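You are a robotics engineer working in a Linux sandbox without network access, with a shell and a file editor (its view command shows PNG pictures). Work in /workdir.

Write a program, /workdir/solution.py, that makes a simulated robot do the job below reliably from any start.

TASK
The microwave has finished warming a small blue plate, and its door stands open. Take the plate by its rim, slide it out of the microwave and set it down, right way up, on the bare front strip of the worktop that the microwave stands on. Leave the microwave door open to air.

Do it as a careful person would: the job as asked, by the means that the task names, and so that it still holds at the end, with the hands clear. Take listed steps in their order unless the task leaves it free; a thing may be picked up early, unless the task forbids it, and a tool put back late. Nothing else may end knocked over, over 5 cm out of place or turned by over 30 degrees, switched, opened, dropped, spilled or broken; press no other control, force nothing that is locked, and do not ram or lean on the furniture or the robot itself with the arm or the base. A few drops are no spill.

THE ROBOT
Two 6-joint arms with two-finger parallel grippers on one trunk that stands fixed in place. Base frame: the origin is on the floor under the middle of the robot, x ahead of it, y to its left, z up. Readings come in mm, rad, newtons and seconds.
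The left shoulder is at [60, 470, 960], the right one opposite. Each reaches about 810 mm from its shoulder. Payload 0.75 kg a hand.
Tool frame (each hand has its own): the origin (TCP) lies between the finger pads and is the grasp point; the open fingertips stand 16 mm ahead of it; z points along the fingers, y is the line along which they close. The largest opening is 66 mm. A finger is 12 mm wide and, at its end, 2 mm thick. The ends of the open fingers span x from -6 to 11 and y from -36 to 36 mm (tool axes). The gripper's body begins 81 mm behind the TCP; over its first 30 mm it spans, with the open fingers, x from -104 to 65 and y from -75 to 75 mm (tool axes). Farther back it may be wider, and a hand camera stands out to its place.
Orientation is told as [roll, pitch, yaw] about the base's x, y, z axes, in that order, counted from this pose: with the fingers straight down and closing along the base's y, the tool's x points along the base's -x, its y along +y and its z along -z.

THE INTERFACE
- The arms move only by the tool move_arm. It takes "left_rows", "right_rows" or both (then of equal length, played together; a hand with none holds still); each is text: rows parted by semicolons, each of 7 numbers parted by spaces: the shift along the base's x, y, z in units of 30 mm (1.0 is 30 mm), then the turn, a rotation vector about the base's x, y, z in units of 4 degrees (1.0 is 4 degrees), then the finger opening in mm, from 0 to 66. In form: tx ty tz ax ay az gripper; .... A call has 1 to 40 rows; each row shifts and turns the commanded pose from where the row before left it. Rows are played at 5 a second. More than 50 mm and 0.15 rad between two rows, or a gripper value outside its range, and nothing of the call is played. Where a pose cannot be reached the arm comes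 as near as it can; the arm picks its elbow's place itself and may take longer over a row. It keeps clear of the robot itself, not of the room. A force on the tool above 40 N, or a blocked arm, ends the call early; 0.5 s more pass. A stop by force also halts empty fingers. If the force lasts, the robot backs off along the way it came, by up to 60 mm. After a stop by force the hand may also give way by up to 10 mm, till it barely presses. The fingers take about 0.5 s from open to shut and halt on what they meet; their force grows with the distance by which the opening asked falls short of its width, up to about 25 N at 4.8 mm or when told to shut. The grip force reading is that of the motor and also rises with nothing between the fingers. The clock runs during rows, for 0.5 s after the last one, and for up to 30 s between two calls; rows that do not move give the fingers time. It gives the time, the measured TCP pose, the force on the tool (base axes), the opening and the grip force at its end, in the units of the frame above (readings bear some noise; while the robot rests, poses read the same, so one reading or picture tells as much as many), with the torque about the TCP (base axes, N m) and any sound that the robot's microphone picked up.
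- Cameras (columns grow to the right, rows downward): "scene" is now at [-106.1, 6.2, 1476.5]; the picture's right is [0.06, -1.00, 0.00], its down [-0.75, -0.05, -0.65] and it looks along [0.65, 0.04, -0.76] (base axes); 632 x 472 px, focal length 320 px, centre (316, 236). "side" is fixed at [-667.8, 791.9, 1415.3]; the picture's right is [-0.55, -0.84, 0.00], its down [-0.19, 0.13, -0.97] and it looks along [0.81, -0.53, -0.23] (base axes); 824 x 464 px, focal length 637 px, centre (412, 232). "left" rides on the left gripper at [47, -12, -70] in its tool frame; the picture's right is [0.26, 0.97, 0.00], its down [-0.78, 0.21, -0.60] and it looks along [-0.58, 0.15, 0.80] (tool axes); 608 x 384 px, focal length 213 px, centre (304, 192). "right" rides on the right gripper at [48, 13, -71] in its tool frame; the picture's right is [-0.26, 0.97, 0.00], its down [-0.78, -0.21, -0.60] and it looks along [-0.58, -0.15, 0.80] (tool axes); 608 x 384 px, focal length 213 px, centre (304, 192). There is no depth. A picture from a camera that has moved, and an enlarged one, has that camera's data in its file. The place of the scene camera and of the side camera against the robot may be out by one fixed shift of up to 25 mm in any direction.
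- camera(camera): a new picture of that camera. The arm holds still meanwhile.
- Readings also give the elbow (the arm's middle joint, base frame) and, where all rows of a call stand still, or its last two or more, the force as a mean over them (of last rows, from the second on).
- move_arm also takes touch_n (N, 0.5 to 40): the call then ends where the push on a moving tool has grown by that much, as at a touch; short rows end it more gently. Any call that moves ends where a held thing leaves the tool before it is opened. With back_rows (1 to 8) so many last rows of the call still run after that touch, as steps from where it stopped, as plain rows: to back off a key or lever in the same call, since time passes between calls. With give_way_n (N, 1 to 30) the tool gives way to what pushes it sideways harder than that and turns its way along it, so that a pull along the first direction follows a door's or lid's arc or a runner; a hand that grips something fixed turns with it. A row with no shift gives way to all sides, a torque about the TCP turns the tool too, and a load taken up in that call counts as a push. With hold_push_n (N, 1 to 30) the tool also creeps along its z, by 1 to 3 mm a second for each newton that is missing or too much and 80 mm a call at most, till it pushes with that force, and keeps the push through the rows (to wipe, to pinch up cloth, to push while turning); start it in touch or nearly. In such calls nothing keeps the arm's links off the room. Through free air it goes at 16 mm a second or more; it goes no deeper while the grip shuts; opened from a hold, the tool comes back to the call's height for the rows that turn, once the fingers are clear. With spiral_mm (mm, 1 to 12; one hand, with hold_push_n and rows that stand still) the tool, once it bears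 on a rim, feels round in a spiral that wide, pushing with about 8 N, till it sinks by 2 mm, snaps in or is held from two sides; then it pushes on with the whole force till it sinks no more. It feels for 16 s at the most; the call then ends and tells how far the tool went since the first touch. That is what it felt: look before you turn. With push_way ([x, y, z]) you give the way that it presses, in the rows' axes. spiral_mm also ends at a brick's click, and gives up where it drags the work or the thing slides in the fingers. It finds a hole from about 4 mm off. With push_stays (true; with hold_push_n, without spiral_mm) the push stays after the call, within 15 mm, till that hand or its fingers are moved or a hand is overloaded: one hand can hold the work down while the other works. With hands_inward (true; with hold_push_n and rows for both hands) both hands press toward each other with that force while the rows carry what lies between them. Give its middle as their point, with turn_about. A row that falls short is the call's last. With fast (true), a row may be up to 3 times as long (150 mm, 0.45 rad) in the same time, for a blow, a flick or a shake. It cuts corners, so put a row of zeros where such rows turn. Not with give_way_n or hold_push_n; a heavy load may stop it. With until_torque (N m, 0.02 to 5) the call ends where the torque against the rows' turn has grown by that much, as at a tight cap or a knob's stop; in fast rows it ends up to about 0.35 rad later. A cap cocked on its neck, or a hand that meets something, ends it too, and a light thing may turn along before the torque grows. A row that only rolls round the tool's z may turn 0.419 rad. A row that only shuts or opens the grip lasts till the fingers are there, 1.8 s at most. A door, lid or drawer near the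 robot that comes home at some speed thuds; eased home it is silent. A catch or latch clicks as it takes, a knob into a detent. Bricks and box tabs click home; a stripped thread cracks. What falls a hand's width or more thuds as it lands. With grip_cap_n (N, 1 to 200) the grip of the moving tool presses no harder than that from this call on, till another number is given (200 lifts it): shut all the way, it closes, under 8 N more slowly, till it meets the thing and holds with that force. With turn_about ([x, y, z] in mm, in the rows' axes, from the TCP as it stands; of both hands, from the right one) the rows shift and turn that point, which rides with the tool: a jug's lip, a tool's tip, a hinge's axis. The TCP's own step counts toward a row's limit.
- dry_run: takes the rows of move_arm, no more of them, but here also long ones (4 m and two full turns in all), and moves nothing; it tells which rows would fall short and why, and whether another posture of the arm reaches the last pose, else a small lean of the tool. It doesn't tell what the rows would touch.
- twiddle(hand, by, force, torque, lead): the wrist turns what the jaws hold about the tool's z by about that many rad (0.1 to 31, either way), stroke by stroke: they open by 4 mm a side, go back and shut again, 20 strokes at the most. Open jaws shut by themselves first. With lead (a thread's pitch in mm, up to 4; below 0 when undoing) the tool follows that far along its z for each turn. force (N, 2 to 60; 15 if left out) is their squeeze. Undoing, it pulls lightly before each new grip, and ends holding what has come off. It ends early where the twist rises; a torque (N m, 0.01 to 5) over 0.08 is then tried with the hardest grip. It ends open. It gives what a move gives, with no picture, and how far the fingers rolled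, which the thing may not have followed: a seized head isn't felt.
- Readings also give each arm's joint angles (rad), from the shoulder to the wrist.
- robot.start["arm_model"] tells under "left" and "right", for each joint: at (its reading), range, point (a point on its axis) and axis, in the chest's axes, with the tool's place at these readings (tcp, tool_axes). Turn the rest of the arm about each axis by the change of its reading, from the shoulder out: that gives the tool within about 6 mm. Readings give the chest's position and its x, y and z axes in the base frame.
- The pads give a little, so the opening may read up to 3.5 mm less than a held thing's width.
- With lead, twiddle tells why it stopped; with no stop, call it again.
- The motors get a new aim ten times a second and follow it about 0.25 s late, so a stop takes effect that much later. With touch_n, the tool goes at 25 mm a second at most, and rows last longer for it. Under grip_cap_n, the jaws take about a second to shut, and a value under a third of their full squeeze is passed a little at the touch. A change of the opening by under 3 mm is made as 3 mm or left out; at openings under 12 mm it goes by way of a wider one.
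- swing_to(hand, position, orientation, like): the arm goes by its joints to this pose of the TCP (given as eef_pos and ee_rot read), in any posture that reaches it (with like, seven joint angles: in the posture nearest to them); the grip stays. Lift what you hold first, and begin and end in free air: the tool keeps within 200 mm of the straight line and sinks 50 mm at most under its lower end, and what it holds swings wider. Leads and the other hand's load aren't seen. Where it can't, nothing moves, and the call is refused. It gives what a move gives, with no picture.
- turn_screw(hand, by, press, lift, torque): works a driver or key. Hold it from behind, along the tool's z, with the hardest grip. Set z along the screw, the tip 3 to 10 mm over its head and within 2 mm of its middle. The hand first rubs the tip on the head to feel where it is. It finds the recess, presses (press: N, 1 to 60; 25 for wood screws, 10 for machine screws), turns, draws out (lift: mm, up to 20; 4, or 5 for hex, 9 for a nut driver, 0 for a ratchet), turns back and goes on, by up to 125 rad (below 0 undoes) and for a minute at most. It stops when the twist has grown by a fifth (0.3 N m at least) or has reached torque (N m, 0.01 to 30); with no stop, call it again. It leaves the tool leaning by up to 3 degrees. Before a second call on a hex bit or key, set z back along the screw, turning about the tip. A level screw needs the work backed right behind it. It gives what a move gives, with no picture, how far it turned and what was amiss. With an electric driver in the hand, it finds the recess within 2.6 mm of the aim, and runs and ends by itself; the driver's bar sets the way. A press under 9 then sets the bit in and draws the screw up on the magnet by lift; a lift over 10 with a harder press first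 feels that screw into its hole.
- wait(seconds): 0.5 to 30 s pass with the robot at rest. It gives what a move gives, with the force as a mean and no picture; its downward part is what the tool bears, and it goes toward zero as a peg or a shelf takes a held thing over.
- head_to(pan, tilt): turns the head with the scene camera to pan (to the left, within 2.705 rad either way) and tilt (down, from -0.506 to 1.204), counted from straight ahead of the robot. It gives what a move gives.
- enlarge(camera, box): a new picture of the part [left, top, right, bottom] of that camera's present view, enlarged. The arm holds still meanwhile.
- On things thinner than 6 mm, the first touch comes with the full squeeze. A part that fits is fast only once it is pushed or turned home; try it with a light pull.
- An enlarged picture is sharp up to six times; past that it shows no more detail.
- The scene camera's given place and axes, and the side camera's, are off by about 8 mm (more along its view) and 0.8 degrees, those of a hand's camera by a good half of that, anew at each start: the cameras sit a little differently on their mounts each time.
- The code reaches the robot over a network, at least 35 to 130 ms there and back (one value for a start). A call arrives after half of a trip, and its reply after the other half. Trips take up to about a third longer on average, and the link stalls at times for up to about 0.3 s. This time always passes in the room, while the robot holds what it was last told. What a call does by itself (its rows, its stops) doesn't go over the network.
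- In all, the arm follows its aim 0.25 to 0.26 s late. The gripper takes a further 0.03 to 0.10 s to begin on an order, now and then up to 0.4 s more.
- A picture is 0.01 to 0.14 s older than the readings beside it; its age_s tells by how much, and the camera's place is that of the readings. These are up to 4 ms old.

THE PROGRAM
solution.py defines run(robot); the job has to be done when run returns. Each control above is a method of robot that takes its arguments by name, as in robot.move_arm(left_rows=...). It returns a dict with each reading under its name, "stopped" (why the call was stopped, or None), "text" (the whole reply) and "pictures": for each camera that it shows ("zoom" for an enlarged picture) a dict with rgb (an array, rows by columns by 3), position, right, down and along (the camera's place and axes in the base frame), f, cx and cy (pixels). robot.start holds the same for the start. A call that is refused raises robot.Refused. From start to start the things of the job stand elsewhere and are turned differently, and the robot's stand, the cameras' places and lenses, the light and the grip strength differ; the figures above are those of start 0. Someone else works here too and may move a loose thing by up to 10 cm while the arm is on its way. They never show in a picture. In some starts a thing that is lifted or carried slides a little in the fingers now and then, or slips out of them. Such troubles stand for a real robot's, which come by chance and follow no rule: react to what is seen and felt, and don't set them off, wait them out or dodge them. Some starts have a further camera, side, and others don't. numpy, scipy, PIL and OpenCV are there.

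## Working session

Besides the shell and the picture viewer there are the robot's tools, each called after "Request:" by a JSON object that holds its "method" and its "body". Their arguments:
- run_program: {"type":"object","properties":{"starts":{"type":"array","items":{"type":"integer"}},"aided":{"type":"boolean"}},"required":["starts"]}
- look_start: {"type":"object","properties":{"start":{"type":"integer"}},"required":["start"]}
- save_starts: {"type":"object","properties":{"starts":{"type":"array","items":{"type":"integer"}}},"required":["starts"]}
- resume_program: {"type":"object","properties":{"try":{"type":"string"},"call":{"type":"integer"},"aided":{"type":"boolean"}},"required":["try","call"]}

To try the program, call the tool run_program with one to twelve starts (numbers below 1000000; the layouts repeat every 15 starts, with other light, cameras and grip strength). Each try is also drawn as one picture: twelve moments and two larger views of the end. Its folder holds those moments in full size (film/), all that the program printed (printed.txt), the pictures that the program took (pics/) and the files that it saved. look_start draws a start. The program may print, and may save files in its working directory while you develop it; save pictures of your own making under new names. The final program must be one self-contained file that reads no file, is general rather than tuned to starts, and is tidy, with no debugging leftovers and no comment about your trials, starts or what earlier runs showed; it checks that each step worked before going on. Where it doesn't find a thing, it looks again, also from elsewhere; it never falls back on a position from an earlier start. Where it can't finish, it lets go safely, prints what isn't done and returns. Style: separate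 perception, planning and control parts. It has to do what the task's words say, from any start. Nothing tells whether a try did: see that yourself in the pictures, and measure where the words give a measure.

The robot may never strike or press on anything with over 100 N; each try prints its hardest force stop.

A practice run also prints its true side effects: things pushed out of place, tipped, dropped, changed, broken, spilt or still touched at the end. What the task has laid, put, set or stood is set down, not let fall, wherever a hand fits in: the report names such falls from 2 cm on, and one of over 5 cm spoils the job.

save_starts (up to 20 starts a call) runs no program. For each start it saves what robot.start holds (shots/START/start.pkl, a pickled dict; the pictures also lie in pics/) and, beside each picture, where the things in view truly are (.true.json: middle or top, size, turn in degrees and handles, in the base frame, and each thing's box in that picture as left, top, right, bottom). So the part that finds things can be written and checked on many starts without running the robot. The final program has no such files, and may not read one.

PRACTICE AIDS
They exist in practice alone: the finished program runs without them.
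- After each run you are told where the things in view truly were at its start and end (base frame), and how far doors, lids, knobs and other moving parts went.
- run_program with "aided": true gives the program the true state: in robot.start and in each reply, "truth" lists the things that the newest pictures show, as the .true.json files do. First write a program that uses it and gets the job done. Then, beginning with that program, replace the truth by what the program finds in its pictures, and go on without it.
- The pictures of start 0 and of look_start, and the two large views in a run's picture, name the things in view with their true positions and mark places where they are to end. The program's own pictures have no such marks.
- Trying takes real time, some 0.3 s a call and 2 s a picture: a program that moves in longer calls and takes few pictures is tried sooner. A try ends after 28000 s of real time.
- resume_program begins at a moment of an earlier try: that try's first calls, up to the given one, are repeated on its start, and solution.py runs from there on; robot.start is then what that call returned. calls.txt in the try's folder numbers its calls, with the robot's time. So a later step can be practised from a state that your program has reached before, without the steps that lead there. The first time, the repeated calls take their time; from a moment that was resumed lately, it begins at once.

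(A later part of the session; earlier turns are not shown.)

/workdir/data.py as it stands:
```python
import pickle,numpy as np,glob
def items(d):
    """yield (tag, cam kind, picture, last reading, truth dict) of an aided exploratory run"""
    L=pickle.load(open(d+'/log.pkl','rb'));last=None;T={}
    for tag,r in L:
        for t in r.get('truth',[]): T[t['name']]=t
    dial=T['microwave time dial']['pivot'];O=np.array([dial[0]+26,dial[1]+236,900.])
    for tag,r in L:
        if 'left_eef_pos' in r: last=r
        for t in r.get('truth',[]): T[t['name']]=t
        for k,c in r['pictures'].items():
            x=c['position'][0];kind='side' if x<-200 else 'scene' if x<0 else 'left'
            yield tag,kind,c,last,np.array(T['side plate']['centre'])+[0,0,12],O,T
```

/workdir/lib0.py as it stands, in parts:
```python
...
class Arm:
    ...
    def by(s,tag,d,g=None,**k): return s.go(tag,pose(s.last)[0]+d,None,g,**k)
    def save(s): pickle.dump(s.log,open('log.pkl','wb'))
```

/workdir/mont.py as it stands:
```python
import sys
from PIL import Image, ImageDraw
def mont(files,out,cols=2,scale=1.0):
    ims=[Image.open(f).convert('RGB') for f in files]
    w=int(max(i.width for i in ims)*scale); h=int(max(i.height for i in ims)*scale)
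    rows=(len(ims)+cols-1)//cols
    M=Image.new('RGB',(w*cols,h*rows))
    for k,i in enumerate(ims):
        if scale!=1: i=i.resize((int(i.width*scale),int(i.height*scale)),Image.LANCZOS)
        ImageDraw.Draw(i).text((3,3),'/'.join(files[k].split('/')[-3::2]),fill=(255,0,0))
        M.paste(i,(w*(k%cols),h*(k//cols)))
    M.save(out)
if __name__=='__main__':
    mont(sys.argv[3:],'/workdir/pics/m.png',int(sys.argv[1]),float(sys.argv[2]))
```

```bash
cd /workdir && cat > src/a_head.py <<'E'
"""Takes a plate by its rim out of an open microwave and sets it on the worktop in front of it.

Lengths are in mm and poses are 4 x 4 matrices. Besides the base and tool frames there are:
  oven   origin on the worktop under the middle of the opening, x into the cavity, z up;
  plate  origin in the middle of the rim's upper edge, z up.
The head camera tells where the plate is in the oven frame, the hand camera where it is against
the fingers. Only these relative measures are exact enough to move by.
"""
from collections import namedtuple

import cv2
import numpy as np
from numpy.linalg import inv, norm
from scipy import ndimage
from scipy.spatial.transform import Rotation

PLATE_RADIUS, PLATE_HEIGHT, PLATE_EDGE, FOOT_RADIUS = 90.0, 24.0, 2.2, 48.0
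TURNTABLE_MIDDLE, TURNTABLE_RADIUS, TURNTABLE_LIP = np.array([169.0, 0.0, 52.0]), 151.4, 6.6
WORKTOP_THICKNESS = 38.0


class Setback(Exception):
    """A step did not work."""


# ------------------------------------------------------------------------------------- geometry

def frame(position=(0, 0, 0), axes=np.eye(3)):
    pose = np.zeros(np.shape(position)[:-1] + (4, 4))
    pose[..., :3, :3], pose[..., :3, 3], pose[..., 3, 3] = axes, position, 1
    return pose


def turn(degrees):
    return Rotation.from_rotvec(degrees, degrees=True).as_matrix()


def apply(pose, points):
    return points @ np.swapaxes(pose[..., :3, :3], -1, -2) + pose[..., None, :3, 3]


def moved(pose, shift=(0, 0, 0), degrees=(0, 0, 0)):
    """The pose shifted along, and turned in place about, the axes that it is given in."""
    return frame(pose[:3, 3] + shift, turn(degrees) @ pose[:3, :3])


def difference(start, end):
    """The shift and the turn (degrees) with which moved() takes start to end."""
    rotation = Rotation.from_matrix(end[:3, :3] @ start[:3, :3].T)
    return end[:3, 3] - start[:3, 3], rotation.as_rotvec(degrees=True)


def near(one, other, mm, degrees):
    shift, rotation = difference(one, other)
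    return norm(shift) < mm and norm(rotation) < degrees


def between(start, end, mm, degrees):
    """Poses on the straight way from start (left out) to end, at most a given step apart."""
    shift, rotation = difference(start, end)
    count = int(max(norm(shift) / mm, norm(rotation) / degrees)) + 1
    return [moved(start, shift * k / count, rotation * k / count) for k in range(1, count + 1)]


def tilt(pose):
    return np.degrees(np.arccos(np.clip(pose[2, 2], -1, 1)))


def heading(direction):
    return np.degrees(np.arctan2(direction[1], direction[0]))


def level(position, yaw):
    return frame(position, turn((0, 0, yaw)))


def ring(radius, height=0.0, count=36):
    angle = np.linspace(0, 2 * np.pi, count, endpoint=False)
    return np.c_[radius * np.cos(angle), radius * np.sin(angle), np.full(count, height)]


E
cat > src/b_perc.py <<'E'
# ----------------------------------------------------------------------------------- perception

LIGHT, BLUE = 0, 1


class View:
    """A picture as two maps, lightness and blueness, with its camera's pose in a chosen frame."""

    def __init__(self, picture, from_base=np.eye(4)):
        axes = np.array([picture[name] for name in ("right", "down", "along")], float).T
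        self.pose = from_base @ frame(picture["position"], axes)
        self.f = picture["f"]
        self.centre = np.array([picture["cx"], picture["cy"]]) - 0.5
        self.rgb = cv2.GaussianBlur(np.asarray(picture["rgb"], np.float32), (0, 0), 0.8)
        self.size = np.array(self.rgb.shape[1::-1])
        self.maps = np.stack([np.log(self.rgb.mean(2) + 40),
                              np.log((self.rgb[..., 2] + 25) / (self.rgb[..., 0] + 25))])

    def project(self, points):
        local = (points - self.pose[:3, 3]) @ self.pose[:3, :3]
        return self.centre + self.f * local[..., :2] / np.maximum(local[..., 2:], 1.0)

    def at_height(self, pixels, height):
        rays = np.c_[(pixels - self.centre) / self.f, np.ones(len(pixels))] @ self.pose[:3, :3].T
        return self.pose[:3, 3] + rays * (height - self.pose[2, 3]) / rays[:, 2:]

    def contains(self, pixels):
        return ((pixels >= 2) & (pixels <= self.size - 3)).all(-1)

    def index(self, pixels):
        whole = np.clip(pixels + 0.5, 0, self.size - 1).astype(int)
        return whole[..., 1], whole[..., 0]

    def lit(self, pixels):
        """False on the robot, which is black."""
        return self.rgb[..., 2][self.index(pixels)] > 65

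    def edges(self, kinds, pixels, normals, reach):
        """Along each normal, where the map falls most steeply, and by how much."""
        steps = np.arange(-reach - 1, reach + 1.01, 0.125)
        scan = pixels[:, None] + steps[:, None] * normals[:, None]
        layer = np.broadcast_to(kinds[:, None], scan.shape[:2])
        values = ndimage.map_coordinates(self.maps, [layer, scan[..., 1], scan[..., 0]],
                                         order=1, mode="nearest")
        fall = ndimage.gaussian_filter1d(values[:, :-16] - values[:, 16:], 3, axis=1)
        return scan[np.arange(len(scan)), fall.argmax(1) + 8], fall.max(1)

    def box_round(self, point, radius):
        """A box to enlarge: of the picture's shape, inside it, and radius mm to either side."""
        depth = max((point - self.pose[:3, 3]) @ self.pose[:3, 2], 1.0)
        half = self.size * np.clip(radius * self.f / depth / self.size[0], 1 / 11, 1 / 2)
        middle = np.clip(self.project(point), half, self.size - half)
        return [int(value) for value in np.r_[middle - half, middle + half]]


class Outline:
    """Edge points of a thing. Seen in a picture, the map is higher on the left of each curve."""

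    def __init__(self, *curves):
        self.kinds = np.concatenate([np.full(len(points), kind) for kind, points in curves])
        self.points = np.concatenate([points for _, points in curves])
        self.tangents = np.concatenate([np.gradient(points, axis=0) for _, points in curves])

    def seen(self, view, pose, every=1):
        """The points in the picture, and their normals toward the lower side."""
        points = self.points[::every]
        pixels = view.project(apply(pose, points))
        along = view.project(apply(pose, points + 0.01 * self.tangents[::every])) - pixels
        return pixels, along[..., ::-1] * [-1, 1] / (norm(along, axis=-1, keepdims=True) + 1e-9)

    def search(self, view, guess, spread, widest):
        """Narrows a cloud of poses down to the one with the most contrast across the outline."""
        random = np.random.default_rng(0)
        cloud = random.normal(size=(8000, 6))
        every = len(self.points) // 40
        kinds = self.kinds[::every]
        for band in np.geomspace(widest, 2, 12):
            offsets = cloud * spread
            pixels, normals = self.seen(view, moved(guess, offsets[:, :3], offsets[:, 3:]), every)
            high, low = pixels - band * normals, pixels + band * normals
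            contrast = view.maps[(kinds, *view.index(high))] - view.maps[(kinds, *view.index(low))]
            inside = view.contains(pixels)
            score = (np.clip(contrast, -0.1, 0.3) * inside * view.lit(high)).sum(1)
            score = score / np.maximum(inside.sum(1), len(kinds) / 2) - 0.001 * (cloud ** 2).sum(1)
            best = cloud[np.argsort(-score)[:50]]
            a, b, c = best[(len(best) * random.random((3, 800)) ** 2).astype(int)]
            jitter = random.normal(size=a.shape) * np.minimum(band / spread, 0.15)
            cloud = np.r_[best, a + (b - c) * random.random((len(a), 1)) ** 2 + jitter]
        return moved(guess, *np.split(best[0] * spread, 2))

    def fit(self, view, pose, guess, spread):
        """Draws the outline onto the edges. Gives the pose, the points in sight, those on an edge."""
        for reach in (8, 5, 3, 2.5):
            pixels, normals = self.seen(view, pose)
            edges, fall = view.edges(self.kinds, pixels, normals, reach)
            in_sight = view.contains(pixels) & view.lit(pixels - 4 * normals)
            usable = in_sight & (fall > 0.025)

            def miss(trial):
                return ((view.project(apply(trial, self.points)) - edges) * normals).sum(-1)

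            for scale in np.linspace(reach / 2, reach / 5, 5):
                error = miss(pose)
                slope = (miss(moved(pose, *np.hsplit(0.01 * np.eye(6), 2))) - error).T / 0.01
                weight = usable / (1 + (error / scale) ** 2) / (2 * scale)
                drift = np.concatenate(difference(guess, pose))
                step = np.linalg.lstsq(np.r_[slope * weight[:, None], np.diag(1 / spread)],
                                       -np.r_[error * weight, drift / spread], rcond=None)[0]
                pose = moved(pose, step[:3], step[3:])
        return pose, in_sight, usable & (abs(miss(pose)) < 1.3)

    def find(self, view, guess, spread, widest, least):
        """The thing's pose, or None unless the share least of its outline is found.

        spread tells how far it may lie from the guess (three mm, three degrees), widest how far
        to either side of an edge (pixels) the contrast holds.
        """
        spread = np.array(spread, float)
        pose, in_sight, found = self.fit(view, self.search(view, guess, spread, widest), guess, spread)
        return pose if found.mean() > max(0.75 * in_sight.mean(), least) else None


def find_oven(view, guess, spread, widest):
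    """The microwave, by the white frame of its opening, its black panel and its turntable."""
    lip = TURNTABLE_MIDDLE + ring(TURNTABLE_RADIUS, TURNTABLE_LIP, 60)[38::-1]
    outline = Outline((LIGHT, np.linspace((2.8, 160, 26.6), (2.8, -150, 26.6), 50)),
                      (LIGHT, np.linspace((-26, -184.3, 70), (-26, -184.3, 270), 40)),
                      (LIGHT, np.linspace((-26, -294.8, 270), (-26, -294.8, 120), 12)),
                      (LIGHT, np.linspace((-26, -195, 290.4), (-26, -285, 290.4), 15)),
                      (BLUE, np.linspace((2.8, 150, 270.7), (2.8, -140, 270.7), 35)),
                      (BLUE, np.linspace((2.8, 173, 90), (2.8, 173, 250), 20)),
                      (LIGHT, np.linspace((2.8, 188, 250), (2.8, 188, 60), 25)),
                      (LIGHT, lip))
    return outline.find(view, guess, spread, widest, least=0.65)


def find_plate(view, guess, spread):
    """The plate, by its rim, which is bluer than all round it."""
    camera = (inv(guess) @ view.pose)[:3, 3]
    circle = ring(PLATE_RADIUS, count=1440)
    share = np.cumsum(norm(circle - camera, axis=1) ** -1.5)
    rim = circle[np.searchsorted(share, np.linspace(0, share[-1], 200, endpoint=False))]
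    rim[:, 2] -= PLATE_EDGE * np.clip((rim @ camera - PLATE_RADIUS ** 2) / norm(camera) / 20 + 0.5, 0, 1)
    widest = np.clip(15 * view.f / norm(camera), 6, 20)
    return Outline((BLUE, rim)).find(view, guess, (*spread, 0.01), widest, least=0.3)


def find_fingers(view, opening):
    """The fingers, in a view given in the tool frame. They need a light ground behind them."""
    back, tip, inner = (np.linspace((12.1, 13.3, -8), (7.6, 3.85, 14), 16),
                        np.linspace((5.5, 0, 16), (-0.8, 0, 16), 8),
                        np.linspace((-2.8, 0.25, 14), (-17.1, 4.4, -24), 24))
    outline = Outline(*[(LIGHT, ((edge + [0, opening / 2, 0]) * [1, side, 1])[::-side])
                        for side in (-1, 1) for edge in (back, tip, inner)])
    return outline.find(view, np.eye(4), (8, 6, 10, 0.4, 0.4, 0.4), 10, least=0.9)


def find_worktop_edge(view):
    """The oven frame's x of the worktop's front, from where the slab ends over the wood below."""
    front = Outline((BLUE, np.linspace((-250, 100, -WORKTOP_THICKNESS), (-250, -150, -WORKTOP_THICKNESS))))
    pixels, normals = front.seen(view, np.eye(4))
    edges, fall = view.edges(front.kinds, pixels, normals, 90)
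    x = view.at_height(edges, -WORKTOP_THICKNESS)[:, 0]
    agreed = (abs(x - np.median(x)) < 6) & (fall > 0.08)
    return float(np.median(x)) if agreed.mean() > 0.5 else None


def find_clutter(view, edge):
    """Spots (x, y) of the worktop's front strip where a sharp outline shows that a thing lies."""
    spots = np.mgrid[edge + 15:-30:3, -300:200:3, 0:1].reshape(3, -1).T
    pixels = view.project(spots)
    smooth = ndimage.gaussian_filter(view.maps, (0, 1, 1))
    contrast = ndimage.morphological_gradient(smooth, size=(1, 5, 5)).max(0)
    return spots[(contrast[view.index(pixels)] > 0.3) | ~view.contains(pixels), :2]


E
cat > dev.py <<'E'
import glob,numpy as np,pickle,sys,time
np.set_printoptions(precision=1,suppress=True,linewidth=170)
exec(''.join(open(f).read() for f in sorted(glob.glob('/workdir/src/*.py'))),globals())
from data import items
from PIL import Image
from mont import mont
LAST={}
_fit=Outline.fit
def fit(s,view,*a):
    r=_fit(s,view,*a);LAST.update(view=view,pts=apply(r[0],s.points),pose=r[0],sight=r[1],found=r[2],q=r[2].sum()/max(1,r[1].sum()),share=r[2].mean());return r
Outline.fit=fit
def draw(name,L=None):
    L=L or LAST;view=L['view'];im=view.rgb.astype(np.uint8).copy()
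    for p,s,f in zip(view.project(L['pts']),L['sight'],L['found']):
        if abs(p).max()<5000: cv2.circle(im,tuple(np.round(p).astype(int)),1,(0,200,0) if f else (255,0,0) if s else (255,255,0),-1)
    f=f'/workdir/pics/{name}.png';Image.fromarray(im).save(f);return f
def hand_of(r): return frame(r['left_eef_pos'],Rotation.from_euler('xyz',r['left_ee_rot']).as_matrix()@np.diag([-1.,1,-1]))
E
cat > t.py <<'E'
from dev import *
fs=[]
for d in sorted(glob.glob('runs/011_*')):
    I=list(items(d));tag,kind,c,last,P,O,T=I[0];t=time.time()
    v=View(c);g=frame(v.at_height(v.centre[None],900)[0]+[-60,120,0]);x=find_oven(v,g,(150,220,60,.5,.5,6),7)
    print(d,None if x is None else np.r_[difference(frame(O),x)],round(LAST['q'],2),round(LAST['share'],2),round(time.time()-t,2));x=LAST['pose']
    v=View(I[1][2]);y=find_oven(v,level(x[:3,3],0),(25,25,25,1,1,3),8);print('   ',np.r_[difference(frame(O),y)],round(LAST['share'],2),end=' ')
    v=View(I[1][2],inv(y));e=find_worktop_edge(v);cl=find_clutter(v,-210);print('edge',e,end=' ')
    for it in (I[1],I[2],I[-1]):
        z=find_plate(View(it[2],inv(y)),frame((169,0,76)),(35,40,1.5,.5,.5));print(z[:3,3]-(it[4]-O),round(LAST['q'],2),end=' ')
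    print();print('   ',end='')
    for tag,kind,c,last,P,O,T in I:
        if kind=='left' and tag=='c':
            H=hand_of(last);F=find_fingers(View(c,inv(H)),last['left_opening']);print(None if F is None else F[:3,3],end=' ')
    for tag,kind,c,last,P,O,T in I:
        if kind=='left' and tag=='c':
            H=hand_of(last);X=[];Q=[]
            for k in range(6): find_plate(View(c,H@inv(F)@inv(H)),frame(P+np.random.randn(3)*[12,20,8]),(25,30,15,3,3));X.append(LAST['pose'][:3,3]-P);Q.append(LAST['q'])
            print(np.median(X,0),np.ptp(X,axis=0).max().round(1),round(min(Q),2),round(LAST['share'],2),end=' ')
    print()
E
python3 t.py
```

```text
runs/011_start1 [-11.6   5.2 -15.3  -0.5   0.4  -0.2] 0.83 0.79 0.19
    [ -2.4  10.7 -21.6  -0.6   0.9   0.2] 0.95 edge -231.98614710254117 [ 0.2  0.3 -0.3] 1.0 [-0.6 -0.2  0.9] 1.0 [ 1.   0.4 -0.1] 0.97 
   None [ 2.8 -1.6  2. ] [ 2.8 -1.4  2.5] [ 6.7  0.4 -9.7] 0.2 1.0 0.82 [ 3.6  0.6 -6.8] 0.5 1.0 0.76 [ 2.  -0.2 -5.9] 0.1 0.99 0.73 
runs/011_start11 [ 0.9 23.3  1.3  0.3  0.1  0.1] 0.84 0.83 0.17
    [ 9.7 28.6 -4.3  0.5  0.4  0.8] 0.98 edge -232.04322665903607 [ 0.2 -0.8 -0.3] 1.0 [-0.5 -1.   0.9] 1.0 [ 0.3 -0.8  0.3] 0.98 
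   [ 1.3  0.4 -3.5] [ 1.7 -0.  -3.3] [ 2.  -0.3 -3.4] [-6.3 29.8 -4.5] 0.3 1.0 1.0 [-6.3 24.4 -1.7] 0.1 0.94 0.93 [-6.7 21.5 -0.8] 0.7 0.97 0.88 
runs/011_start22 [-11.8   6.8  14.2   0.4  -0.1  -0.9] 0.9 0.88 0.16
    [-2.9 13.7  8.7  0.5  0.2 -0.4] 0.94 edge -231.89700169288528 [ 0.8  0.2 -0.7] 1.0 [ 0.2 -0.2  0.2] 1.0 [ 0.1 -0.4  0.6] 0.96 
   None [-1.1  1.7  0.2] [-1.2  0.9  0.3] [ 0.8 11.3 -0.1] 0.3 0.98 0.98 [-0.8  8.   0.5] 0.2 0.95 0.8 [-1.3  6.6  1.8] 1.5 0.98 0.68 
runs/011_start27 [ 21.7 -12.6  -7.7  -0.   -0.4  -0.2] 0.94 0.94 0.16
    [ 28.3 -10.3 -10.7  -0.1  -0.6   0. ] 0.92 edge -232.66818229012517 [ 1.9 -0.8 -0.6] 1.0 [-1.1 -1.8  1.9] 0.99 [ 0.1 -1.6  1.2] 0.97 
   [-4.7 -3.7  8.1] [-3.8 -4.1  8.3] [-4.1 -4.2  8.3] [10.4 -9.8  7.8] 1.6 1.0 0.76 [ 3.1 -7.1  5.1] 0.2 1.0 0.72 [ 0.9 -7.9  4.5] 0.1 1.0 0.74 
runs/011_start4 [ 11.7 -28.8  -8.6  -0.5   0.   -1.1] 0.97 0.93 0.17
    [ 15.8 -26.8 -10.4  -0.6  -0.1  -0.8] 0.97 edge -232.42933980531052 [ 0.9  0.9 -0.4] 1.0 [-0.1  0.3  1. ] 1.0 [ 0.3 -0.5  1. ] 1.0 
   None [-4.1 -5.4 -1.6] [-3.9 -5.5 -1.7] [ 7.5 -4.7 -0.1] 0.2 0.97 0.97 [ 3.6 -6.4 -2.5] 0.2 0.97 0.7 [-1.2 -9.2 -1.7] 1.5 0.99 0.55 
runs/011_start6 [18.  19.2 -2.8  0.3 -0.1 -0.4] 0.97 0.86 0.18
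    [25.4 22.2 -6.6  0.3  0.1 -0.1] 0.96 edge -231.47620857638123 [-0.3 -1.1 -0.1] 1.0 [-1.4 -1.2  1.3] 1.0 [-0.9 -1.1  1.2] 0.93 
   None [ 8.4  0.  -5.4] [ 8.2  0.  -5.5] [ 1.3 18.4 -0.3] 0.7 1.0 0.82 [-4.  17.6 -2.5] 0.3 1.0 0.81 [-4.6 15.4 -2.4] 0.7 0.99 0.82 
runs/011_start9 [-17.   14.1  -1.7  -0.    0.3  -0.7] 0.84 0.82 0.16
    [-8.5 20.6 -6.7  0.   0.9 -0.2] 0.95 edge -231.85275966879314 [ 0.1  0.6 -0.2] 1.0 [-0.9  0.1  1. ] 1.0 [1.  0.8 0. ] 0.97 
   None None [-6.3 -2.5  5.9] [  5.4 -17.    3.6] 0.5 1.0 1.0 [  1.  -16.5   1.4] 0.4 0.96 0.68 [  0.7 -15.9   1. ] 0.6 0.98 0.7 
```

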